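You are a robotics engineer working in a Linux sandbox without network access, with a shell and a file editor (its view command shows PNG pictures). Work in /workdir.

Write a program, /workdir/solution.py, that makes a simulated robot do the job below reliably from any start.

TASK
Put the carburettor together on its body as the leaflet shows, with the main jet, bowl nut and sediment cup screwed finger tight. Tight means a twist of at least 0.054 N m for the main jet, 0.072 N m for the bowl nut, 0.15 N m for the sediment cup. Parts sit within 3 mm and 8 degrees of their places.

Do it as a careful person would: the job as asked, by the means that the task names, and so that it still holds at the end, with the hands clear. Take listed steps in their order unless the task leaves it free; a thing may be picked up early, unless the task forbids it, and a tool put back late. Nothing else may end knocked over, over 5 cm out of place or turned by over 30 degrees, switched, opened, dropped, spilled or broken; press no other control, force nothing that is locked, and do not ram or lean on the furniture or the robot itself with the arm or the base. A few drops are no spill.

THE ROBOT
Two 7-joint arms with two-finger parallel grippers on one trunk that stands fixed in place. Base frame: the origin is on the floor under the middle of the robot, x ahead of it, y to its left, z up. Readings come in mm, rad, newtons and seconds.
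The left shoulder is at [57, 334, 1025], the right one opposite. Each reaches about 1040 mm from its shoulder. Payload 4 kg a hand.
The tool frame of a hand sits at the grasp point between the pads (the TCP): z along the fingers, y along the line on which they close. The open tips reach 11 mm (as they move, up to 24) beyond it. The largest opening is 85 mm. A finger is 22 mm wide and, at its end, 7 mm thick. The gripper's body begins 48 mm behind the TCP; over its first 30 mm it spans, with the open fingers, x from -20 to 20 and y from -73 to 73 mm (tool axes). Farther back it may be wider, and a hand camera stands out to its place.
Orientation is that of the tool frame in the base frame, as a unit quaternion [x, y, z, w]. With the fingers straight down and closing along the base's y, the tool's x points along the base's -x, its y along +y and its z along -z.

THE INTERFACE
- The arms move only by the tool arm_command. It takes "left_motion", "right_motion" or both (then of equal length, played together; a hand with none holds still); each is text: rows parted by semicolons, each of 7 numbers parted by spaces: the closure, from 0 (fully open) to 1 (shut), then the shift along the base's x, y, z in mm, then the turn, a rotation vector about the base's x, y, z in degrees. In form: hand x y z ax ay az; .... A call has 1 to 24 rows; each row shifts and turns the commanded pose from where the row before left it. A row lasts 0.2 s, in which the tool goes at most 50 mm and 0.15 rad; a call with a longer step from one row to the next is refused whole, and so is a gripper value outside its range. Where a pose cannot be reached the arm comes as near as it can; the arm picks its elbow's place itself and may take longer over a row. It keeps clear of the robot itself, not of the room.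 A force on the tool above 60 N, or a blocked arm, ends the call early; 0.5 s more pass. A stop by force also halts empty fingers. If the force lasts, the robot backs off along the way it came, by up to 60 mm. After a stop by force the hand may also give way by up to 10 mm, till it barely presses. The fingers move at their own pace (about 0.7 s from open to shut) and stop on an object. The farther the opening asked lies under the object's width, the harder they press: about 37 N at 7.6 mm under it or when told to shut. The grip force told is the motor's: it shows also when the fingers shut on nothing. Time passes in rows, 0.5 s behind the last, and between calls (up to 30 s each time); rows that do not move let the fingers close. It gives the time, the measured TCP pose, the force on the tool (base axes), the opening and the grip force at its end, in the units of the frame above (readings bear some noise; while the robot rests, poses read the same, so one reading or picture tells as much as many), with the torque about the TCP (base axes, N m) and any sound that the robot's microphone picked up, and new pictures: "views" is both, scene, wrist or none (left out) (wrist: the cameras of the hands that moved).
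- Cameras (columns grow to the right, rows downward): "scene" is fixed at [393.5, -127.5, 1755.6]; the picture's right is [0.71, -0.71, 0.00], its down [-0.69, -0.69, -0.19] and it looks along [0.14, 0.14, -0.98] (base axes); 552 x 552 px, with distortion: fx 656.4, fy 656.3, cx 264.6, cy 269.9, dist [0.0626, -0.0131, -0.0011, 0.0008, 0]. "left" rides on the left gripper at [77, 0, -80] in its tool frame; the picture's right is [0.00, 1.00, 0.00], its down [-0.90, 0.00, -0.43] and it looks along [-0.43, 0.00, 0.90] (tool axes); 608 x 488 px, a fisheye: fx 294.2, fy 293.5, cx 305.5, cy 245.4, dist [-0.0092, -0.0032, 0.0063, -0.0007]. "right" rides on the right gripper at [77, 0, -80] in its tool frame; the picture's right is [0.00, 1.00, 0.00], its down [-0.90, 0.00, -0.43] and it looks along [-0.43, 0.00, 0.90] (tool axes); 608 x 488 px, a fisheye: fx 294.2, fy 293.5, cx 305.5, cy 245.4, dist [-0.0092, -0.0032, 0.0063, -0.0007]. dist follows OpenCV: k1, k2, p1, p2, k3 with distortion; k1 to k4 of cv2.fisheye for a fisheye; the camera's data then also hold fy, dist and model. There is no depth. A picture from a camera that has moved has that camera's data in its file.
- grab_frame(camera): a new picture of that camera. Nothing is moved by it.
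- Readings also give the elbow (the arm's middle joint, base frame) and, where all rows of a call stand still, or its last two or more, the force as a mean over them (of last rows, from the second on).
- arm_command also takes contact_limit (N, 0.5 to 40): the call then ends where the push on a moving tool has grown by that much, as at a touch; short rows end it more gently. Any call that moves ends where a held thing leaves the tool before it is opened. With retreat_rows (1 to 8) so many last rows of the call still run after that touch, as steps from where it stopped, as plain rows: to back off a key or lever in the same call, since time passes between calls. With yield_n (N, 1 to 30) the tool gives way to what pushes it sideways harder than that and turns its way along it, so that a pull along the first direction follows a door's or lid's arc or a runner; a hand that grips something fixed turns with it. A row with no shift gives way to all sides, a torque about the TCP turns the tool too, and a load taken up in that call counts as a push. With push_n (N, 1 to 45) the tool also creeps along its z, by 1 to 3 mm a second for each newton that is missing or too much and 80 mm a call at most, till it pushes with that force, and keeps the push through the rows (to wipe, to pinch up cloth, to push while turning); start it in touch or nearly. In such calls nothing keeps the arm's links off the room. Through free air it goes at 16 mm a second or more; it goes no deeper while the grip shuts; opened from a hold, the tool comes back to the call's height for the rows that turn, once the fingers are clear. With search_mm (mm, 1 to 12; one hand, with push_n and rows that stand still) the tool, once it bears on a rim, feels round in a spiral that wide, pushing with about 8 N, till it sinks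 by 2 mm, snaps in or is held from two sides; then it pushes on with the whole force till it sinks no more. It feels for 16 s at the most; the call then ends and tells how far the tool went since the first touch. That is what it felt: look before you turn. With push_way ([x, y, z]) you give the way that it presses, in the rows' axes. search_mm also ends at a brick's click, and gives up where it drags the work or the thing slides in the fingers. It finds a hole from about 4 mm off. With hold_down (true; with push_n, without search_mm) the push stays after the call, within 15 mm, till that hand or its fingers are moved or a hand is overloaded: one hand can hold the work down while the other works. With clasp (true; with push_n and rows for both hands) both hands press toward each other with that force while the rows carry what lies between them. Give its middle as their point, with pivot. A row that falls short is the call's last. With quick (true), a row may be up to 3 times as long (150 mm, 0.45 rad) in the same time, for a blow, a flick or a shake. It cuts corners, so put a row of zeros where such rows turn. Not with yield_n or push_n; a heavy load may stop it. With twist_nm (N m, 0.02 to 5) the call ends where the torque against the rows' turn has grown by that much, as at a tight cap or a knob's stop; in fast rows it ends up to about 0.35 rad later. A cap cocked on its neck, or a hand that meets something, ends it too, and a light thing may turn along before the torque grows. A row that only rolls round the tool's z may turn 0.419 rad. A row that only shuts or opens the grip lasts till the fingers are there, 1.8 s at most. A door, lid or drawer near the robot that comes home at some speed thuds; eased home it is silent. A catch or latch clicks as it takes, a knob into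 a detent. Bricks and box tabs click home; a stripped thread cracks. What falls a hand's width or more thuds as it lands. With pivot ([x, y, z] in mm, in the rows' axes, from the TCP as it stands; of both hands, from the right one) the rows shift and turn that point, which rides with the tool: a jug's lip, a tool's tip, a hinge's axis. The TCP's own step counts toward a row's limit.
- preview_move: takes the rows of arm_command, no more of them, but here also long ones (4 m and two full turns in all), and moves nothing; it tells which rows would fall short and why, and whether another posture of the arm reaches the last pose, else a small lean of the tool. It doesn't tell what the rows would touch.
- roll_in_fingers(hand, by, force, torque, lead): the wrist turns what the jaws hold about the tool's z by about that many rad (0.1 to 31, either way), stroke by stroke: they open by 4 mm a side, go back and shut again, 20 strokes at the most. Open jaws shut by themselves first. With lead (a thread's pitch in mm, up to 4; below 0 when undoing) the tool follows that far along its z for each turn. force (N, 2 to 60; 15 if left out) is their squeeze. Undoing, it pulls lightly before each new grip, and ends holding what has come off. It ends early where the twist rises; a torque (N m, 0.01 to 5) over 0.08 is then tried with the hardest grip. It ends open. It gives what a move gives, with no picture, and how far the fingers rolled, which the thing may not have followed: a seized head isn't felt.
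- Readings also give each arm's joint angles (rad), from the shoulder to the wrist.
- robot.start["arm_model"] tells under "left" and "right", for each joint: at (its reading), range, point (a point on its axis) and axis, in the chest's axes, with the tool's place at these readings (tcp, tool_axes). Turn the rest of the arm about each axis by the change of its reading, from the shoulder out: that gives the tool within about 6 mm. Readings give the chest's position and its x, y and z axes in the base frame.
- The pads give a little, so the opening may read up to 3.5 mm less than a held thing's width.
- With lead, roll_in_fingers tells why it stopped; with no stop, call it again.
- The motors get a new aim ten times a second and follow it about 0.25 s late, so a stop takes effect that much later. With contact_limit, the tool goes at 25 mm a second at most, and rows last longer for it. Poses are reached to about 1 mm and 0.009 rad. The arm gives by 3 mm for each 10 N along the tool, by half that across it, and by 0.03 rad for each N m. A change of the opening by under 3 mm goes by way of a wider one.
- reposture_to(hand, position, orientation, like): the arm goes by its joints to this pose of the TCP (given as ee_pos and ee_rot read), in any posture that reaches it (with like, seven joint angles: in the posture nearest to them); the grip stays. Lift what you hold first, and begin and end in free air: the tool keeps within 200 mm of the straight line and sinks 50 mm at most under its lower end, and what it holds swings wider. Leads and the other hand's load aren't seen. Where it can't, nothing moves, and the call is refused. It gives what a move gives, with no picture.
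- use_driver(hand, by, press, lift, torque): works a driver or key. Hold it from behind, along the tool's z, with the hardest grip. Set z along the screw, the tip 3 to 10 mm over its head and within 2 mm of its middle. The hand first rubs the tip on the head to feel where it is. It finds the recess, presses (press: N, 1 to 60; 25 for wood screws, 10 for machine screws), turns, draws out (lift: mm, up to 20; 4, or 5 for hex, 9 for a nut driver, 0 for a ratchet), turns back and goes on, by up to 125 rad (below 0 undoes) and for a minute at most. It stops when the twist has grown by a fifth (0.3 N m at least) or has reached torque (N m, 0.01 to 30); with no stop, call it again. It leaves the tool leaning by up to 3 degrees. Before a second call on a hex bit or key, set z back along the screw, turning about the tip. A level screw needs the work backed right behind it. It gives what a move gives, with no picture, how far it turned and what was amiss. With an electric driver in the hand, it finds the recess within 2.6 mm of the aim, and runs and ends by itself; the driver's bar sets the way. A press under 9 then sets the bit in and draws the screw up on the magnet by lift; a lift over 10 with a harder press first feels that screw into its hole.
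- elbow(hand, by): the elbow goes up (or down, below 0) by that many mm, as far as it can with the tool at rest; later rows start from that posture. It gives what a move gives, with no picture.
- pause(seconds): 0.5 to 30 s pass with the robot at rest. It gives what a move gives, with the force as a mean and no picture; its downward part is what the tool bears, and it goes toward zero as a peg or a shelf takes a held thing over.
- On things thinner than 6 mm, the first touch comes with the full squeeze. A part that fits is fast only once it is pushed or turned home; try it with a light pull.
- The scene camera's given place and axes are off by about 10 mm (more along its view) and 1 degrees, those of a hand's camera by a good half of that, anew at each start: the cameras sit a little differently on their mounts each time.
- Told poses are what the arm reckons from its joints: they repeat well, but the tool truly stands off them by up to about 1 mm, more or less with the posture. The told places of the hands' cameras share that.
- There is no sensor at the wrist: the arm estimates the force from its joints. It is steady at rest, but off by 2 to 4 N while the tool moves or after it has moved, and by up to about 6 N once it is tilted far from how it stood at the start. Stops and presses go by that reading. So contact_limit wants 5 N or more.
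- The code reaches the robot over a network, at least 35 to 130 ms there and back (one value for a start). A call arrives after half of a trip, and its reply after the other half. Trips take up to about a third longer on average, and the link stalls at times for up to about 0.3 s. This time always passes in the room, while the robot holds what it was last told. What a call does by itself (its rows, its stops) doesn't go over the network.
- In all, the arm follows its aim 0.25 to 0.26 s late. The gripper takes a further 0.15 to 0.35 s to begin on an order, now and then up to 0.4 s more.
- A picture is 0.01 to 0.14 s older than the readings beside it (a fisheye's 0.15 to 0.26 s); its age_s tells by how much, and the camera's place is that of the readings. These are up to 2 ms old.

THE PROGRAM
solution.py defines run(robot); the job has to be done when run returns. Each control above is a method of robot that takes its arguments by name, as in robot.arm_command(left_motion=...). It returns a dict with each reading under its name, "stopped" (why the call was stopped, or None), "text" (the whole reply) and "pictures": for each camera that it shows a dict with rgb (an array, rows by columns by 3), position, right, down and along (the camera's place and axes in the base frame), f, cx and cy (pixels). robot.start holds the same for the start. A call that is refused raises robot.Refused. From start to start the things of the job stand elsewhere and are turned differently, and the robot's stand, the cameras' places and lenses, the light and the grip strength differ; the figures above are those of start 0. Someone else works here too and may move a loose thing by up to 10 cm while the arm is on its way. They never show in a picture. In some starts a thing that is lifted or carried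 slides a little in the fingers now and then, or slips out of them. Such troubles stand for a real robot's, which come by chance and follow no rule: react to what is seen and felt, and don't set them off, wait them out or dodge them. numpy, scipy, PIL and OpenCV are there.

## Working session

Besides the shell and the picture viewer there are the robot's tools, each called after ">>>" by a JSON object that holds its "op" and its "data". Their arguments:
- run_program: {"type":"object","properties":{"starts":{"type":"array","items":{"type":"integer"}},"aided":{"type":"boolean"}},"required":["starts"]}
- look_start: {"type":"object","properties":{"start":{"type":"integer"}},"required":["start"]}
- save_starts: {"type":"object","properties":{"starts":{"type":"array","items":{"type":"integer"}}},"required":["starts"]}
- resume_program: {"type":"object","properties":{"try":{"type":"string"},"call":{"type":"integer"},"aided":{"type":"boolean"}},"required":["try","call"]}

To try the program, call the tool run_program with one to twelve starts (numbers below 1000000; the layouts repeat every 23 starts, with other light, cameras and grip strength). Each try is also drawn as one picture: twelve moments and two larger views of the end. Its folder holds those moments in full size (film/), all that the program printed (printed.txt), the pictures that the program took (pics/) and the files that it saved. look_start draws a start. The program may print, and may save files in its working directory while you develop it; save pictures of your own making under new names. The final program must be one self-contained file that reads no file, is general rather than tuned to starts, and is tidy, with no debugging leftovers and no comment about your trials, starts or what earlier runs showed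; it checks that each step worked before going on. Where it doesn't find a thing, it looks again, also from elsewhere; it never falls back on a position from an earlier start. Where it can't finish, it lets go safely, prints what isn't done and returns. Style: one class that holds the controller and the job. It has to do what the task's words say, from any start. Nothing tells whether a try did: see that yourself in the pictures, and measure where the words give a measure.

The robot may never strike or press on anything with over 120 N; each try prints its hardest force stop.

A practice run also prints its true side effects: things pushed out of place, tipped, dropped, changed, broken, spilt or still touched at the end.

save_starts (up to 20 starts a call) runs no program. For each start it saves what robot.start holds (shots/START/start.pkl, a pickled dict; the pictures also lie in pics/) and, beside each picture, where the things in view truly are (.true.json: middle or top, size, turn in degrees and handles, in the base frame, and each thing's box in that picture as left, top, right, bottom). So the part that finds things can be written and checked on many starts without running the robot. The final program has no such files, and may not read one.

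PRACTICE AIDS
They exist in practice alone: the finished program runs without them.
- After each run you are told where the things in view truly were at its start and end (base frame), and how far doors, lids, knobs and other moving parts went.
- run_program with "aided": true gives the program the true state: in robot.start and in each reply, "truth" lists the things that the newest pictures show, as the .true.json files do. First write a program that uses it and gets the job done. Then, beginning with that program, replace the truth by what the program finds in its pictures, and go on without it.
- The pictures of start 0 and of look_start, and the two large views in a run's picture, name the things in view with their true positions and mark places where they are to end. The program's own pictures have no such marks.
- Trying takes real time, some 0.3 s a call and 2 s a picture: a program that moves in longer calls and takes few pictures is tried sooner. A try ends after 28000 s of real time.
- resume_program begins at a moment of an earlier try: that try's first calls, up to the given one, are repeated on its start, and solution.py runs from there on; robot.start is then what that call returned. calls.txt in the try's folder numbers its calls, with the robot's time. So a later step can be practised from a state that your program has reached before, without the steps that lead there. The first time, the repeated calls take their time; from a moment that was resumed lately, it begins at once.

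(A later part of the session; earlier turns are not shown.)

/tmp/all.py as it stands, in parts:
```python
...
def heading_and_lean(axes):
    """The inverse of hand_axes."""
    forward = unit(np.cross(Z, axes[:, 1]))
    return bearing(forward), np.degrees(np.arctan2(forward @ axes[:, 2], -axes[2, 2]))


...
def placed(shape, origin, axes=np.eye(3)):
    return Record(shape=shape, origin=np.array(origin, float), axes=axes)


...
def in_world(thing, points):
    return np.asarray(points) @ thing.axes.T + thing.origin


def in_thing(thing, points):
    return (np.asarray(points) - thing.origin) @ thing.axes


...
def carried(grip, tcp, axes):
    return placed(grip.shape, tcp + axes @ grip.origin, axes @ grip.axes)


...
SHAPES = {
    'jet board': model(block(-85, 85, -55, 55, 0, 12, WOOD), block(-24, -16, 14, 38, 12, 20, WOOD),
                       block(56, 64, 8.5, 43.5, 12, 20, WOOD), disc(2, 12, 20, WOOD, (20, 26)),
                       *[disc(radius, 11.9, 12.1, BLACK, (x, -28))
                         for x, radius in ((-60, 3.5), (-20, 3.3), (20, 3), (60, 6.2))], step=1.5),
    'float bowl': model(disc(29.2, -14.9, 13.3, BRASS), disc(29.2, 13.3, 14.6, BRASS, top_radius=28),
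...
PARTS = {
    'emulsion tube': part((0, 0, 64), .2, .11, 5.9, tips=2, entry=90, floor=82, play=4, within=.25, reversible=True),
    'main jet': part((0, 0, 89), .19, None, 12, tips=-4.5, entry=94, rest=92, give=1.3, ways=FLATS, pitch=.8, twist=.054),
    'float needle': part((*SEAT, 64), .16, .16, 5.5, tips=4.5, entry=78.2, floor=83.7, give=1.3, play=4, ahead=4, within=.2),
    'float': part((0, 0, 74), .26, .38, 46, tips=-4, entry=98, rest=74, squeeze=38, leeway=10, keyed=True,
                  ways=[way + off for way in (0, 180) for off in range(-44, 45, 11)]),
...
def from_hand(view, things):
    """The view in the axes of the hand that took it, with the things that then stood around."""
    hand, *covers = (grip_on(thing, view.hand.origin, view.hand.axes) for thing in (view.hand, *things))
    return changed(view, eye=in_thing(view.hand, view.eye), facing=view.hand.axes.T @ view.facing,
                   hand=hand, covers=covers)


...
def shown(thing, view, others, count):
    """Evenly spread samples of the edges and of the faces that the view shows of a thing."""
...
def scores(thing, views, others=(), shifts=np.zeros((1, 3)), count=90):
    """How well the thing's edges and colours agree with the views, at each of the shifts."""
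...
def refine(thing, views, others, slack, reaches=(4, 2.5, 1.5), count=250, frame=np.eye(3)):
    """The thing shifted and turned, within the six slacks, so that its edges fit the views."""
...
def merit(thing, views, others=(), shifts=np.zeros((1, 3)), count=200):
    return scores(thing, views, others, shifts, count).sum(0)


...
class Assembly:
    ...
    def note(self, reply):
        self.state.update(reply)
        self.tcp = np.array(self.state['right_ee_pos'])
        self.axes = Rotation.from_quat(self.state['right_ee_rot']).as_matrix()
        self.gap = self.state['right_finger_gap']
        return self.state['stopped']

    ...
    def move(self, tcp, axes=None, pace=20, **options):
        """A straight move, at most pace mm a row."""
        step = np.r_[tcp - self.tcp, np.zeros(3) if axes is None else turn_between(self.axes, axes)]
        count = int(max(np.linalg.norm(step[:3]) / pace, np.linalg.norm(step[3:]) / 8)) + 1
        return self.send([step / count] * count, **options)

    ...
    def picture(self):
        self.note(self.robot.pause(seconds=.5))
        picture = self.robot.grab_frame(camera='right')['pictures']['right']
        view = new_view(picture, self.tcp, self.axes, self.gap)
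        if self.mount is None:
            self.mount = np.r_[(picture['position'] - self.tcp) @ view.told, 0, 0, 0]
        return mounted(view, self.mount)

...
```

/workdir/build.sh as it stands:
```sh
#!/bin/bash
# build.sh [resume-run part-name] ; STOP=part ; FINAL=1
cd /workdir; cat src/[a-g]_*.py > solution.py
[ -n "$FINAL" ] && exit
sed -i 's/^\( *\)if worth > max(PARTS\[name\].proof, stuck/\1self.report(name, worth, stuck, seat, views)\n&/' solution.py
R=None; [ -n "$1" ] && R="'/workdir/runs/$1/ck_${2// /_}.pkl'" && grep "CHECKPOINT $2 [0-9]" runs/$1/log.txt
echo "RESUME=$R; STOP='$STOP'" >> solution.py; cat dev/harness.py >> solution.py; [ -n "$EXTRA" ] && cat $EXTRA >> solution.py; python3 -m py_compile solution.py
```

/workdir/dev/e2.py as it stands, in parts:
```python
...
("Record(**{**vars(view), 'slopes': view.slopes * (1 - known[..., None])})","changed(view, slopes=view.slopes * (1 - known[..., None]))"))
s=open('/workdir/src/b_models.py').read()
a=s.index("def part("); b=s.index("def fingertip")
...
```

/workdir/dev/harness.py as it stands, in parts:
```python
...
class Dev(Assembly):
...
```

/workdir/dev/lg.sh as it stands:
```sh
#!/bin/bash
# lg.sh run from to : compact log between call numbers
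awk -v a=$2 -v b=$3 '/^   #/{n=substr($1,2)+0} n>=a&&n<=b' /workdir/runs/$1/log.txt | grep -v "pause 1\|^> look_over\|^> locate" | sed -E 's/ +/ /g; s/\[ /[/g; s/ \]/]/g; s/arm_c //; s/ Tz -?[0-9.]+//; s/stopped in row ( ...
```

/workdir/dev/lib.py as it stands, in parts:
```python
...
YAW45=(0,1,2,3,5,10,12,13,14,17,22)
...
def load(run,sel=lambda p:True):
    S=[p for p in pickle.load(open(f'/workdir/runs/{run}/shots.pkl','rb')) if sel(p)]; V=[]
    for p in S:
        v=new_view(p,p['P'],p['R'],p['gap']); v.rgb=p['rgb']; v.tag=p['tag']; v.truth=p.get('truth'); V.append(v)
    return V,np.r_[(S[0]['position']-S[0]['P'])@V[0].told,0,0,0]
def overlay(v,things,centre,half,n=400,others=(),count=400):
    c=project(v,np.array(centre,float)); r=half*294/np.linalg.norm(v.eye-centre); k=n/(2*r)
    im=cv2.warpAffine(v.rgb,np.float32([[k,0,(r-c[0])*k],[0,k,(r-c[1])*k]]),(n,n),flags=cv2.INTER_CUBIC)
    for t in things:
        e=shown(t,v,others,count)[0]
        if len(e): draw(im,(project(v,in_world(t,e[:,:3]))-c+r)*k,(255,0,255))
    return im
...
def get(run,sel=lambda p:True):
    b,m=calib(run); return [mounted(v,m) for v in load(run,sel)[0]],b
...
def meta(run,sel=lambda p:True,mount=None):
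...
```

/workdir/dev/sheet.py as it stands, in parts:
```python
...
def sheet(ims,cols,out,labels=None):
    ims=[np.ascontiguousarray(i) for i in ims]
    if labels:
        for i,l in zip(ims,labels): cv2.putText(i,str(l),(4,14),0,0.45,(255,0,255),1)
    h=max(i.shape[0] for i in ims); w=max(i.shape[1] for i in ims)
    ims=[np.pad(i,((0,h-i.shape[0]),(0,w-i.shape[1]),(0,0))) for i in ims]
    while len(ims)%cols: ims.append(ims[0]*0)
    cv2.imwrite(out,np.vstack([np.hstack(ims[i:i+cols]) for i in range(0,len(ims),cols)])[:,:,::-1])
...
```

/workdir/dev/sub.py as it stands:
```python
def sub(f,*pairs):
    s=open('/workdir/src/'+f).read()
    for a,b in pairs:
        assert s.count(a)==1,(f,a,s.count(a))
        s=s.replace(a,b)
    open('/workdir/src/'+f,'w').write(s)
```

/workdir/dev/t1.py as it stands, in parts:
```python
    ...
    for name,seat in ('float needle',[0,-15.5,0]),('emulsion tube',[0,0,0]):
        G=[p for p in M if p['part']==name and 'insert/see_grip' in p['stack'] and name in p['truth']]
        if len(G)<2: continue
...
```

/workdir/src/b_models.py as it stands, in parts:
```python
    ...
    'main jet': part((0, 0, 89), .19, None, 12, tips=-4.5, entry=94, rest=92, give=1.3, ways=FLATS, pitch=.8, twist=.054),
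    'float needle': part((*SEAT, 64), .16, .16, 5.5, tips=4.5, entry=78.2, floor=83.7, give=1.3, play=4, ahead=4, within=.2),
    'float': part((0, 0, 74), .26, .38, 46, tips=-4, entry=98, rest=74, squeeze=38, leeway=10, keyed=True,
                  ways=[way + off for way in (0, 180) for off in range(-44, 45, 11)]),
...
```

```bash
cd /workdir/dev; python3 -c "
import pickle
M=pickle.load(open('/workdir/runs/039_start28/meta.pkl','rb')); print([(p['n'],p['stack']) for p in M if p['part']=='float needle'])"; sed -i "s#'insert/see_grip' in p\['stack'\]#'insert' in p['stack']#" t1.py; python3 t1.py
```

```text
[(177, 'locate/sightings/look_closely'), (180, 'locate/sightings/look_closely'), (185, 'persist/assemble/fetch'), (192, 'persist/assemble/fetch'), (195, 'assemble/insert'), (198, 'assemble/insert'), (207, 'assemble/seated/shows'), (210, 'assemble/seated/shows')]
034_start11 true foot [-0.33 -0.2  69.  ] grip true-est [-0.53 -0.67 -0.34] body est-true [ 0.4   0.12 -0.04]
034_start12 true foot [ 49.55 -50.38  70.09] grip true-est [0.33 0.49 0.21] body est-true [ 49.3  -50.74   0.46]
034_start14 true foot [ 0.19  0.3  69.65] grip true-est [ 0.5  -0.32  0.08] body est-true [ 0.27 -0.38  0.06]
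034_start17 true foot [ 0.97 -0.2  70.38] grip true-est [ 0.18  0.34 -1.22] body est-true [ 0.05 -0.05 -0.64]
034_start19 true foot [ 0.08 -0.05 70.41] grip true-est [ 0.64 -0.   -0.77] body est-true [-0.32 -0.75 -0.04]
034_start3 true foot [-0.15 -0.92 68.38] grip true-est [-1.92  0.29  1.06] body est-true [0.03 1.11 0.86]
034_start5 true foot [ 0.17  0.03 69.87] grip true-est [ 0.11 -0.35 -0.36] body est-true [ 0.3  -0.23 -0.04]
034_start6 true foot [ 0.32 -0.18 69.12] grip true-est [-0.35  0.7   0.23] body est-true [-0.47  0.13  0.16]
037_start13 true foot [ 0.6   0.17 68.82] grip true-est [0.07 0.04 0.68] body est-true [ 0.02 -0.19  0.36]
037_start2 true foot [ 0.88 -0.73 69.03] grip true-est [-0.09  0.37 -0.24] body est-true [ 0.02 -0.44 -0.14]
037_start20 true foot [ 0.24 -0.16 70.26] grip true-est [ 0.02  0.7  -0.29] body est-true [-0.6  -0.22  0.06]
037_start22 true foot [-0.67 -1.08 69.39] grip true-est [-0.5  -0.15 -0.2 ] body est-true [ 0.13 -0.17 -0.24]
037_start4 true foot [-0.38 -0.02 69.08] grip true-est [-0.85  0.52  0.05] body est-true [-0.58  0.62 -0.04]
037_start6 true foot [-0.8  -0.31 69.59] grip true-est [-0.84  0.02  0.14] body est-true [-0.41  0.2   0.06]
039_start28 true foot [-0.16 -0.13 69.31] grip true-est [ 0.38 -0.24  0.5 ] body est-true [-0.19 -0.65  0.36]
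039_start29 true foot [-0.1   0.06 69.23] grip true-est [0.08 0.02 0.41] body est-true [-0.2   0.23  0.46]
039_start32 true foot [-0.35 -0.27 69.03] grip true-est [0.32 0.17 0.04] body est-true [-0.07 -0.52 -0.04]
039_start40 true foot [-0.33 -0.62 69.46] grip true-est [-1.03 -0.69  0.39] body est-true [0.84 0.24 0.46]
039_start41 true foot [-0.21 -0.24 69.45] grip true-est [-0.15  0.41 -0.18] body est-true [-0.6  -0.17 -0.04]
039_start42 true foot [ 0.14 -0.06 69.09] grip true-est [-1.45  0.26  0.67] body est-true [-0.18  1.29  0.36]
039_start44 true foot [-0.17 -0.32 68.77] grip true-est [ 0.69 -0.27 -0.73] body est-true [-0.12 -1.   -0.74]
039_start45 true foot [ 0.27 -0.37 69.31] grip true-est [ 0.14 -0.18 -0.37] body est-true [ 0.07 -0.33 -0.24]
045_start46 true foot [ 0.08 -0.52 69.46] grip true-est [-0.11  0.05  0.18] body est-true [-0.   -0.58 -0.04]
045_start47 true foot [ 0.55 -1.65 69.37] grip true-est [-0.44  0.17 -0.38] body est-true [ 0.04 -1.04 -0.04]
045_start53 true foot [ 0.35 -2.61 69.01] grip true-est [-2.54  0.86 -0.14] body est-true [-0.03 -0.1  -0.04]
045_start54 true foot [-0.4  -0.03 69.73] grip true-est [ 0.3  -0.23 -0.47] body est-true [ 0.17 -0.18 -0.34]
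045_start56 true foot [-0.11  0.62 68.84] grip true-est [ 0.25 -0.56 -0.22] body est-true [ 0.74  0.29 -0.14]
045_start57 true foot [-0.27 -0.18 69.9 ] grip true-est [-0.13 -0.2   0.49] body est-true [0.01 0.05 0.56]
045_start58 true foot [ 49.82 -49.87  69.  ] grip true-est [ 0.1  -0.09 -1.31] body est-true [ 50.22 -50.06  -1.04]
045_start60 true foot [ 0.43 -0.13 68.87] grip true-est [0.08 0.42 0.11] body est-true [-0.12 -0.17 -0.04]
045_start61 true foot [-0.75  0.   69.59] grip true-est [-0.28 -0.28 -0.09] body est-true [-0.32  0.04 -0.04]
045_start62 true foot [ 0.25  0.12 68.89] grip true-est [ 0.38  0.44 -0.11] body est-true [ 0.01 -0.21 -0.34]
float needle 30 mean [ 0.01 -0.32 -0.24  0.06 -0.04 -0.04 -0.1   0.01] sd [0.43 0.6  0.73 0.4  0.47 0.34 0.51 0.33]
[-0.14  1.    0.66 -0.36  0.03 -0.01  0.14 -0.02]
emulsion tube 31 mean [ 0.05  0.21  0.23  0.07 -0.03 -0.04 -0.1   0.02] sd [0.41 0.38 0.56 0.33 0.37 0.33 0.5  0.32]
[ 0.02  1.    0.23  0.29 -0.07 -0.09  0.31  0.01]
```

```bash
cd /workdir; cat > dev/x5.py <<'EOF'

MAXM=99
def xrun(s):
    s.note(s.robot.start); s.closure=1.; body=s.things['body']; s.things.pop('float needle'); P0=s.tcp; rng=np.random.default_rng(0); G=[]; J=[]
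    for i in range(20):
        s.move(P0+rng.uniform(-2,2,3)*[1,1,0]+rng.uniform(2,8)*Z); s.picture(); T=s.T['float needle']
        G.append((np.array(T['centre'])-s.tcp)@s.axes); print('RESULT',G[-1],T['tilt'],s.T.get('main jet'))
    print('RESULT mean',np.mean(G,0),np.std(G,0),T)
Dev.run=xrun
EOF
EXTRA=dev/x5.py ./build.sh 046_start69 "float needle"
```

```text
CHECKPOINT float needle 141 cpu 113 real 913
```

>>> {"op": "resume_program", "data": {"try": "046_start69", "call": 192, "aided": true}}

```text
start 69: the program ran to its end; ended at 459 s after 60 calls; force stops 0; side effects: float carb needle is still touched; picture: runs/062_start69/film.png
truly, at the start (base frame, mm): emulsion tube middle [422.0, 52.0, 750.0], turned -122.0 degrees; float needle middle [626.0, 99.0, 750.0], turned 8.0 degrees; float middle [588.0, 326.0, 748.0], turned 97.0 degrees; hinge pin middle [555.0, -14.0, 755.0], turned -43.0 degrees; bowl seal middle [727.0, -135.0, 759.0], turned -6.0 degrees; float bowl middle [642.0, -67.0, 755.0], turned 49.0 degrees; fibre washer middle [470.0, 152.0, 761.0], turned -45.0 degrees; fuel strainer middle [609.0, 23.0, 746.0], turned -43.0 degrees; cup seal middle [527.0, 96.0, 761.0], turned -45.0 degrees; main jet middle [554.0, -69.0, 754.0], turned -46.0 degrees; bowl nut middle [537.0, 186.0, 745.0], turned 21.0 degrees; sediment cup middle [846.0, -128.0, 756.0], turned 52.0 degrees; jet board middle [466.0, 119.0, 750.0], turned -45.0 degrees; notched rest middle [555.0, -14.0, 747.0], turned -43.0 degrees; seal board middle [727.0, -135.0, 749.0], turned -6.0 degrees
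truly, at the end (base frame, mm): float needle middle [667.0, 26.0, 825.0], turned 54.0 degrees; float middle [588.0, 326.0, 748.0], turned 97.0 degrees; hinge pin middle [555.0, -14.0, 755.0], turned -43.0 degrees; bowl seal middle [727.0, -135.0, 759.0], turned -6.0 degrees; float bowl middle [642.0, -67.0, 755.0], turned 49.0 degrees; fibre washer middle [470.0, 152.0, 761.0], turned -45.0 degrees; fuel strainer middle [609.0, 23.0, 746.0], turned -43.0 degrees; cup seal middle [527.0, 96.0, 761.0], turned -45.0 degrees; main jet middle [679.0, 35.0, 829.0], turned -45.0 degrees; bowl nut middle [537.0, 186.0, 745.0], turned 21.0 degrees; sediment cup middle [846.0, -128.0, 756.0], turned 52.0 degrees; notched rest middle [555.0, -14.0, 747.0], turned -43.0 degrees; seal board middle [727.0, -135.0, 749.0], turned -6.0 degrees; carburettor leaflet middle [826.0, 163.0, 873.0], turned -44.0 degrees; jet board middle [466.0, 119.0, 750.0], turned -45.0 degrees; door lever middle [357.0, 656.0, 1021.0], turned to -0.0 degrees (shut 0.0, open 40.0)
truly, parts that move: door lever turns from 0 (shut) to 40 (open) degrees: -0 at the start, -0 to -0 on the way, -0 at the end
```

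```bash
cd /workdir; grep RESULT runs/062*/log.txt | cut -c1-45 | head -20; grep "RESULT mean" runs/062*/log.txt; cd dev; cat > t1.py <<'EOF'
from lib import *
V=meta('062_start69')
b=V[0].things['body']; jet=V[0].things['main jet']
g0=placed(SHAPES['float needle'],[4.1,0,28.42],np.diag([1.,-1,-1]))
B=[]
for v in V[:12]:
    n=carried(g0,v.p['P'],v.p['R']); o=[t for k,t in v.things.items() if k!='body']
    bb=refine(b,[v],o+[n],[1,1,0,0,0,0],count=900); b2=refine(b,[v],o+[n],[1,1,1,0,0,0],count=900)
    g=refine(g0,[from_hand(v,list(v.things.values()))],[],[1,1,.05,.1,.3,.9])
    print(in_thing(b,bb.origin),in_thing(b,b2.origin),g.origin,'%.2f'%merit(g,[from_hand(v,list(v.things.values()))])[0])
M=[]
for r in sorted(glob.glob('/workdir/runs/03[4-9]_*')+glob.glob('/workdir/runs/045_*')):
    try: T=pickle.load(open(r+'/meta.pkl','rb'))[-1]['truth']
    except: continue
    if 'float needle' in T and 'main jet' in T:
        d=np.linalg.norm(np.subtract(T['float needle']['centre'],T['main jet']['centre'])[:2])
        if 13<d<18: M.append(d)
print(np.mean(M),np.std(M),len(M))
EOF
python3 t1.py
```

```text
RESULT [ 3.45  0.13 28.  ] 1 {'name': 'main j
RESULT [ 2.96  0.48 28.2 ] 1 {'name': 'main j
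RESULT [ 3.66 -0.22 27.59] 1 {'name': 'main j
RESULT [ 3.17  0.7  28.  ] 1 {'name': 'main j
RESULT [ 3.8  0.2 28.1] 1 {'name': 'main jet'
RESULT [ 3.1  0.2 28.5] 1 {'name': 'main jet'
RESULT [ 3.52 -0.22 27.79] 1 {'name': 'main j
RESULT [ 3.16 -0.72 27.89] 1 {'name': 'main j
RESULT [ 3.31 -0.43 27.79] 1 {'name': 'main j
RESULT [ 2.96  0.35 27.8 ] 1 {'name': 'main j
RESULT [ 3.66 -0.08 27.59] 1 {'name': 'main j
RESULT [ 2.81  0.21 27.6 ] 1 {'name': 'main j
RESULT [ 3.52 -0.22 27.89] 1 {'name': 'main j
RESULT [ 2.88 -0.01 28.  ] 1 {'name': 'main j
RESULT [ 2.89  0.27 28.1 ] 1 {'name': 'main j
RESULT [ 2.89  0.13 28.5 ] 1 {'name': 'main j
RESULT [ 3.52  0.21 27.5 ] 1 {'name': 'main j
RESULT [ 3.1  -0.08 27.79] 1 {'name': 'main j
RESULT [ 2.6  -0.01 27.9 ] 1 {'name': 'main j
RESULT [ 3.31 -0.29 28.09] 1 {'name': 'main j
RESULT mean [ 3.21  0.03 27.93] [0.33 0.32 0.27] {'name': 'float needle', 'centre': [667.0, 26.0, 825.0], 'size': [6.0, 6.0, 20.0], 'yaw': 54.0, 'tilt': 1, 'foot_top_z': [815.0, 835.0]}
[0.12 0.27 0.  ] [0.12 0.29 0.06] [ 3.46 -0.21 28.42] 0.10
[0.18 0.3  0.  ] [0.15 0.38 0.23] [ 3.59 -0.01 28.42] 0.13
[0.32 0.16 0.  ] [ 0.33  0.15 -0.05] [ 3.46  0.01 28.42] 0.07
[0.19 0.29 0.  ] [0.18 0.32 0.07] [ 3.58 -0.25 28.42] 0.19
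[0.23 0.17 0.  ] [ 0.25  0.12 -0.12] [ 3.61 -0.14 28.42] 0.17
[ 0.17 -0.04  0.  ] [0.15 0.04 0.24] [ 3.49  0.4  28.42] 0.15
[0.26 0.34 0.  ] [ 0.27  0.31 -0.08] [ 3.47  0.24 28.42] 0.14
[0.38 0.17 0.  ] [0.33 0.3  0.38] [ 3.54  0.21 28.42] 0.16
[0.2  0.19 0.  ] [0.2  0.22 0.09] [ 3.52  0.78 28.42] 0.14
[0.11 0.08 0.  ] [ 0.11  0.07 -0.01] [ 3.55 -0.45 28.42] 0.08
[0.13 0.16 0.  ] [0.13 0.16 0.01] [ 3.59  0.42 28.42] 0.15
[0.27 0.31 0.  ] [0.26 0.35 0.11] [ 3.58  0.66 28.42] 0.14
15.628283211603712 0.47488299391063393 32
```

```bash
cd /workdir/dev; cat > t1.py <<'EOF'
from lib import *
name=sys.argv[1]
for r in sorted(glob.glob('/workdir/runs/03[4-9]_*')+glob.glob('/workdir/runs/04[56]_*')):
    try: V=meta(os.path.basename(r),lambda p:p['part']==name and p.get('held')==name and p.get('grip') is not None)
    except Exception as e: continue
    if not V: continue
    V=V[-3:]; o=[]; g0=placed(SHAPES[name],*V[0].p['grip']); G=[]
    for v in V:
        w=[from_hand(v,[t for k,t in v.things.items() if k!=name])]
        g=refine(g0,w,[],[1,.1,.05,.1,.3,.9]); G.append(g.origin[0]); o.append('%5.2f (%.2f)'%(g.origin[0],merit(g,w)[0]))
    T=[(np.array(v.p['truth'][name]['centre'])-v.p['P'])@v.p['R'] for v in V if name in v.p['truth']]
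    print(r[14:].ljust(12),*o,'used %.2f'%V[-1].p['grip'][0][0],'d %.2f %.2f'%(G[-2]-G[0],G[-1]-G[0]) if len(G)>1 else '',np.array(T)[:,0] if T else '')
EOF
python3 t1.py "float needle"
```

```text
034_start11   4.13 (0.32)  4.06 (0.23)  4.29 (0.17) used 4.23 d -0.06 0.16 [4.65 4.03 3.37]
034_start12   3.36 (0.38)  3.35 (0.33)  3.41 (0.12) used 3.47 d -0.01 0.05 [4.77 3.91 3.69]
034_start14   3.98 (0.29)  4.10 (0.27)  3.02 (0.20) used 4.17 d 0.13 -0.96 [4.5  4.63 4.71]
034_start17   3.76 (0.29)  3.65 (0.22)  3.84 (0.07) used 3.93 d -0.10 0.08 [3.69 4.25 3.99]
034_start19   3.59 (0.24)  3.60 (0.31)  3.58 (0.13) used 4.11 d 0.01 -0.01 [3.55 4.36 5.16]
034_start3    3.08 (0.31)  3.14 (0.34)  2.27 (0.19) used 3.42 d 0.06 -0.81 [1.53 1.53 1.46]
034_start5    4.34 (0.30)  4.27 (0.25)  4.53 (0.10) used 4.46 d -0.07 0.19 [4.17 5.07 4.08]
034_start6    3.74 (0.41)  4.09 (0.31)  3.41 (0.21) used 3.86 d 0.35 -0.33 [3.21 3.86 3.16]
037_start13   3.29 (0.31)  3.19 (0.31)  3.22 (0.17) used 3.30 d -0.10 -0.07 [2.89 3.78 2.97]
037_start2    4.24 (0.41)  4.33 (0.35)  4.31 (0.21) used 4.33 d 0.09 0.07 [4.21 4.24 4.24]
037_start20   3.17 (0.32)  3.33 (0.24)  2.20 (0.12) used 3.31 d 0.17 -0.96 [3.72 3.07 3.6 ]
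037_start22   3.87 (0.37)  3.76 (0.34)  3.94 (0.09) used 3.91 d -0.11 0.07 [3.77 3.66 3.16]
037_start4    3.24 (0.27)  3.09 (0.23)  3.24 (0.16) used 3.37 d -0.16 -0.00 [2.6  2.44 2.59]
037_start6    4.07 (0.41)  4.27 (0.37)  3.80 (0.16) used 4.29 d 0.20 -0.27 [3.89 3.9  3.01]
039_start28   3.18 (0.35)  3.34 (0.38)  3.28 (0.09) used 3.40 d 0.16 0.10 [3.27 4.07 3.48]
039_start29   3.39 (0.36)  3.72 (0.31)  2.73 (0.26) used 3.61 d 0.33 -0.66 [2.67 3.43 3.96]
039_start32   4.02 (0.38)  4.18 (0.19)  4.19 (0.18) used 4.07 d 0.16 0.17 [4.38 4.04 4.74]
039_start40   3.51 (0.37)  3.59 (0.28)  3.54 (0.12) used 3.68 d 0.08 0.03 [2.99 2.51 2.79]
039_start41   4.00 (0.39)  4.12 (0.34)  4.35 (0.12) used 4.07 d 0.12 0.34 [3.98 3.91 3.94]
039_start42   3.93 (0.21)  3.59 (0.34)  3.95 (0.17) used 3.82 d -0.34 0.02 [4.22 1.98 2.76]
039_start44   4.43 (0.33)  4.46 (0.31)  4.55 (0.11) used 4.56 d 0.03 0.11 [5.73 5.51 4.99]
039_start45   3.50 (0.33)  3.24 (0.31)  3.42 (0.19) used 3.51 d -0.26 -0.08 [4.09 3.48 3.81]
045_start46   4.11 (0.32)  4.13 (0.27)  4.02 (0.10) used 4.17 d 0.02 -0.09 [4.46 3.74 4.37]
045_start47   3.12 (0.32)  3.01 (0.36)  1.94 (0.16) used 3.09 d -0.11 -1.18 [3.24 2.24 3.07]
045_start53   1.86 (0.19)  3.04 (0.14)  1.98 (0.10) used 3.59 d 1.18 0.12 [-0.01  1.08  1.03]
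045_start54   3.43 (0.33)  3.38 (0.36)  2.34 (0.18) used 3.55 d -0.05 -1.09 [3.92 4.21 3.49]
045_start56   4.16 (0.35)  4.05 (0.31)  2.94 (0.14) used 4.10 d -0.10 -1.22 [4.09 4.42 4.27]
045_start57   4.12 (0.32)  3.99 (0.11)  3.16 (0.17) used 4.00 d -0.13 -0.96 [4.1  3.84 3.9 ]
045_start58   4.00 (0.37)  4.22 (0.35)  4.42 (0.09) used 4.16 d 0.21 0.41 [3.67 4.28 4.25]
045_start60   3.57 (0.35)  3.90 (0.27)  2.47 (0.17) used 3.63 d 0.33 -1.09 [3.3  3.46 3.96]
045_start61   3.89 (0.40)  4.07 (0.39)  3.78 (0.19) used 3.94 d 0.17 -0.11 [3.29 3.43 3.9 ]
045_start62   3.67 (0.34)  3.92 (0.34)  4.14 (0.15) used 3.97 d 0.25 0.48 [4.26 4.4  4.3 ]
046_start69   3.34 (0.33)  3.56 (0.33)  3.49 (0.18) used 4.10 d 0.22 0.15 
046_start71   4.09 (0.33)  4.10 (0.33)  4.09 (0.14) used 4.09 d 0.01 0.00 
046_start72   3.64 (0.38)  3.75 (0.36)  2.61 (0.21) used 3.76 d 0.11 -1.04 
046_start73   3.42 (0.39)  3.20 (0.30)  2.40 (0.15) used 3.43 d -0.22 -1.02 
046_start75   3.80 (0.33)  4.16 (0.30)  3.74 (0.13) used 3.94 d 0.36 -0.06 
046_start78   4.19 (0.36)  4.22 (0.13)  4.38 (0.03) used 4.30 d 0.03 0.19 
046_start80   3.73 (0.27)  4.05 (0.20)  2.61 (0.09) used 4.05 d 0.32 -1.12 
046_start82   3.87 (0.40)  4.09 (0.38)  4.14 (0.21) used 3.99 d 0.22 0.27 
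046_start84   3.41 (0.44)  3.77 (0.35)  2.58 (0.13) used 3.54 d 0.36 -0.83 
046_start85   3.56 (0.36)  3.74 (0.39)  3.77 (0.13) used 3.77 d 0.18 0.21 
046_start89   3.82 (0.34)  4.19 (0.31)  3.02 (0.14) used 4.04 d 0.37 -0.81 
```

```bash
cd /workdir/dev; cat > t1.py <<'EOF'
from lib import *
for name in sys.argv[1:]:
  A=[]; sag=PARTS[name].sag
  for r in sorted(glob.glob('/workdir/runs/03[4-9]_*')+glob.glob('/workdir/runs/04[56]_*')):
    try: V=meta(os.path.basename(r),lambda p:p['part']==name and p.get('held')==name and p.get('grip') is not None)
    except Exception as e: continue
    if len(V)<3 or 'insert' in V[-3].p['stack'] or r.endswith('53'): continue
    V=V[-3:]; g0=placed(SHAPES[name],*V[0].p['grip'])
    W=[from_hand(v,[t for k,t in v.things.items() if k!=name]) for v in V]
    sl=lambda x:[x,.1,.05,.1,sag,3*sag]
    G=[refine(g0,[w],[],sl(1)).origin[0] for w in W]; ref=np.mean(G[:2])
    T=[(np.array(v.p['truth'][name]['centre'])-v.p['P'])@v.p['R'] for v in V if name in v.p['truth']]
    b=V[-1].things['body']; bb=refine(b,[V[-1]],[t for k,t in V[-1].things.items() if k!='body']+[carried(g0,V[-1].p['P'],V[-1].p['R'])],[1,1,0,0,0,0],count=900)
    k=int(r.split('start')[1])%23; o=b.origin; o=np.array([678.8+50*.7071*0,np.sign(o[1])*35.36,740]) if k in YAW45 and abs(o[0]-679)<4 else np.r_[(o[:2]/5).round()*5,740]
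    e=((bb.origin-o)@V[-1].p['R'])[0]
    tr=np.mean(T[1:],0)[0]+e if len(T)==3 and abs(e)<3 else np.nan
    A.append([ref,tr,V[-1].p['grip'][0][0],*G]+[refine(g0,W,[],sl(x)).origin[0] for x in (.3,.6,1)]+[refine(g0,W[:2],[],sl(.6)).origin[0]])
  A=np.array(A); D=A[:,2:]-A[:,:1]; E=A[:,2:]-A[:,1:2]; E=E[np.isfinite(E[:,0])]
  print(name,len(A),'used g1 g2 g3 j.3 j.6 j1 two.6\n vs ref mean',D.mean(0),'sd',D.std(0),'max',abs(D).max(0),'\n vs truth',len(E),E.mean(0),'sd',E.std(0),flush=True)
EOF
(python3 t1.py "float needle" "main jet" "fuel strainer" > /tmp/p0 & python3 t1.py "emulsion tube" "bowl nut" "sediment cup" "hinge pin" > /tmp/p1; wait); cat /tmp/p0 /tmp/p1
```

```text
float needle 42 used g1 g2 g3 j.3 j.6 j1 two.6
 vs ref mean [ 0.1  -0.04  0.04 -0.32  0.01 -0.01 -0.01 -0.01] sd [0.14 0.09 0.09 0.54 0.05 0.05 0.05 0.04] max [0.65 0.18 0.18 1.28 0.15 0.18 0.18 0.13] 
 vs truth 29 [ 0.22  0.11  0.14 -0.17  0.14  0.12  0.12  0.11] sd [0.35 0.38 0.38 0.62 0.36 0.37 0.37 0.37]
main jet 44 used g1 g2 g3 j.3 j.6 j1 two.6
 vs ref mean [ 0.29 -0.06  0.06  0.09  0.05 -0.01 -0.03 -0.03] sd [0.22 0.07 0.07 0.11 0.07 0.05 0.05 0.05] max [0.74 0.22 0.22 0.3  0.22 0.15 0.17 0.15] 
 vs truth 31 [-0.11 -0.46 -0.34 -0.3  -0.35 -0.41 -0.43 -0.43] sd [0.36 0.38 0.41 0.38 0.36 0.37 0.38 0.37]
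fuel strainer 32 used g1 g2 g3 j.3 j.6 j1 two.6
 vs ref mean [ 0.11 -0.02  0.02 -0.1   0.   -0.04 -0.05  0.01] sd [0.15 0.08 0.08 0.13 0.05 0.05 0.05 0.03] max [0.47 0.2  0.2  0.41 0.1  0.14 0.15 0.08] 
 vs truth 21 [ 0.12 -0.06 -0.02 -0.14 -0.03 -0.08 -0.09 -0.03] sd [0.32 0.29 0.32 0.33 0.28 0.28 0.29 0.29]
emulsion tube 43 used g1 g2 g3 j.3 j.6 j1 two.6
 vs ref mean [ 0.14 -0.05  0.05  0.19  0.08  0.06  0.05 -0.01] sd [0.18 0.14 0.14 0.16 0.08 0.07 0.07 0.07] max [0.65 0.45 0.45 0.9  0.34 0.21 0.23 0.28] 
 vs truth 30 [-0.17 -0.37 -0.26 -0.12 -0.23 -0.25 -0.26 -0.32] sd [0.4  0.37 0.5  0.37 0.39 0.41 0.41 0.4 ]
bowl nut 32 used g1 g2 g3 j.3 j.6 j1 two.6
 vs ref mean [ 0.13  0.05 -0.05  0.07  0.03  0.02  0.01  0.  ] sd [0.07 0.07 0.07 0.09 0.03 0.03 0.03 0.01] max [0.29 0.3  0.3  0.33 0.09 0.1  0.11 0.05] 
 vs truth 21 [-0.22 -0.29 -0.37 -0.25 -0.3  -0.31 -0.31 -0.33] sd [0.3  0.29 0.34 0.33 0.31 0.31 0.32 0.31]
sediment cup 30 used g1 g2 g3 j.3 j.6 j1 two.6
 vs ref mean [ 0.11  0.03 -0.03  0.    0.02  0.01  0.    0.01] sd [0.08 0.04 0.04 0.05 0.01 0.01 0.01 0.01] max [0.36 0.1  0.1  0.12 0.06 0.02 0.03 0.04] 
 vs truth 19 [-0.16 -0.24 -0.29 -0.27 -0.25 -0.26 -0.26 -0.26] sd [0.47 0.44 0.46 0.48 0.45 0.45 0.45 0.45]
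hinge pin 30 used g1 g2 g3 j.3 j.6 j1 two.6
 vs ref mean [ 0.06  0.02 -0.02 -0.02 -0.01  0.    0.01  0.  ] sd [0.35 0.21 0.21 0.33 0.16 0.16 0.16 0.17] max [1.1  0.51 0.51 1.19 0.41 0.42 0.42 0.52] 
 vs truth 20 [-0.01 -0.02  0.06 -0.1  -0.01  0.    0.02  0.03] sd [0.56 0.73 0.66 0.75 0.75 0.76 0.76 0.75]
```

```bash
cd /workdir/dev; cat > t1.py <<'EOF'
from lib import *
name='float needle'; A=[]
for r in sorted(glob.glob('/workdir/runs/03[4-9]_*')+glob.glob('/workdir/runs/04[56]_*')):
    try: V=meta(os.path.basename(r),lambda p:p['part']==name and p.get('held')==name and p.get('grip') is not None)
    except Exception as e: continue
    if len(V)<3 or 'insert' in V[-3].p['stack'] or r.endswith('53'): continue
    V=V[-3:]; g0=placed(SHAPES[name],*V[0].p['grip'])
    W=[from_hand(v,[t for k,t in v.things.items() if k!=name]) for v in V]
    F=[refine(g0,W,[],s) for s in ([.5,.1,.05,.1,.3,.9],[.4,.1,.05,.1,1,3])]+[refine(g0,W[:2],[],[.5,.1,.05,.1,.3,.9]),placed(g0.shape,*V[-1].p['grip'])]
    f=np.array([in_world(g,-9*Z)[:2] for g in F]); A.append(np.r_[f[:,0]-f[2,0],f[:,1],np.degrees(F[1].axes[0,2])])
    if r.endswith(('69','37_start22','47')): print(r,f.T)
A=np.array(A); print(A.mean(0),A.std(0),abs(A).max(0),sep='\n')
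EOF
python3 t1.py; cd ..; dev/lg.sh 046_start75 57 175 q | grep -v "= fit" | cut -c1-200 | head -70
```

```text
/workdir/runs/037_start22 [[ 3.83  3.78  3.83  3.94]
 [-0.13 -0.13 -0.14 -0.08]]
/workdir/runs/045_start47 [[ 3.07  3.12  3.07  3.11]
 [-0.24 -0.25 -0.23 -0.18]]
/workdir/runs/046_start69 [[ 3.45  3.45  3.44  4.1 ]
 [ 0.07  0.07  0.08 -0.  ]]
[ 0.   -0.02  0.    0.11  0.02  0.02  0.02  0.02 -0.1 ]
[0.02 0.03 0.   0.13 0.16 0.17 0.16 0.11 0.81]
[0.05 0.08 0.   0.66 0.33 0.33 0.29 0.26 2.3 ]
= choose_grasp tube cost 25 direct True (array([-0.07, -0. , 26.15]), array([-180., 2.]))
> pick tube
 #67 142 elbow 1 [461.6 -152.3 804.1] [178.2 2.1] F [-2.2 0.6 -1.6] g 85.3 0.1 
tube: it has been moved
> recover
= choose_grasp tube cost 37 direct True (array([-0.07, 0. , 26.15]), array([180., 2.]))
> pick tube
tube: it has been moved
> recover
 #94 199 elbow 1 [460.1 -151.6 845.1] [-36. 0.1] F [0. 0.5 -0.7] g 60.0 0.0 
 #113 318 elbow 1 [531.3 58.1 869.3] [-10.5 30.] F [-1.4 0.8 -1.7] g 60.0 0.1 
= choose_grasp tube cost 53 direct True (array([-0.07, -0. , 26.15]), array([-180., 2.]))
> pick tube
tube: it has been moved
> recover
= choose_grasp tube cost 57 direct False (array([-0.35, 0. , 26.12]), array([180., 10.]))
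> pick tube
tube: it has been moved
> recover
= choose_grasp tube cost 63 direct False (array([-0.35, -0. , 26.12]), array([-170., 10.]))
> pick tube
```

```bash
cd /workdir/dev; cat > e.py <<'EOF'
from sub import sub
sub('b_models.py',
("floor=83.7, give=1.3, play=4, ahead=4, within=.2),","floor=83.7, give=1.3, play=4, ahead=4,\n                         within=.2, sag=1),"))
EOF
python3 e.py; cat > t1.py <<'EOF'
from lib import *
V=meta('046_start75',lambda p:p['part']=='emulsion tube')
ims=[];tags=[]
for i,v in enumerate(V):
    if v.p['stack'].endswith('fetch') and v.p.get('held') is None and 'emulsion tube' in v.things or i<2:
        t=v.things.get('emulsion tube') or V[2].things['emulsion tube']; o=[x for k,x in v.things.items() if k!='emulsion tube']
        r=refine(t,[v],o,[1,1,0,0,0,2]); e,f=shown(r,v,o,200)
        print(v.n,t.origin,in_thing(v.things['body'],t.origin),scores(r,[v],o,count=200)[:,0],len(e),len(f),heading_and_lean(v.p['R']))
        ims.append(overlay(v,[r],t.origin,30,380,others=o,count=120)); tags.append(v.n)
sheet(ims[:8],4,'/workdir/v/a.png',tags[:8])
EOF
python3 t1.py
```

```text
61 [ 460.34 -151.81  749.85] [-3.59 55.62 10.  ] [0.3  0.03] 184 117 (np.float64(68.90466375478964), np.float64(-0.34813113742868124))
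64 [ 460.34 -151.81  749.85] [-3.59 55.62 10.  ] [0.19 0.01] 183 107 (np.float64(-6.110951609784977), np.float64(10.230382540677317))
71 [ 460.34 -151.81  749.85] [-3.59 55.62 10.  ] [0. 0.] 0 0 (np.float64(178.16934360501153), np.float64(2.0600754403670094))
86 [ 460.29 -151.78  749.86] [-3.61 55.57 10.01] [0. 0.] 0 0 (np.float64(179.77430477219218), np.float64(1.7183005770878352))
151 [ 460.5  -151.63  749.86] [-3.77 55.79 10.01] [0. 0.] 0 0 (np.float64(-178.73582434887558), np.float64(2.064715847203437))
166 [ 460.2  -151.84  749.87] [-3.56 55.49 10.01] [0.09 0.03] 103 45 (np.float64(179.76159252298586), np.float64(10.098541782924))
181 [ 460.21 -151.63  749.87] [-3.76 55.49 10.01] [0.1  0.02] 114 49 (np.float64(-170.7998646921547), np.float64(10.232490794351854))
205 [ 434.51 -312.61  749.87] [157.23  29.91  10.02] [0.35 0.07] 184 129 (np.float64(4.01331870420902), np.float64(0.12259463640464957))
```

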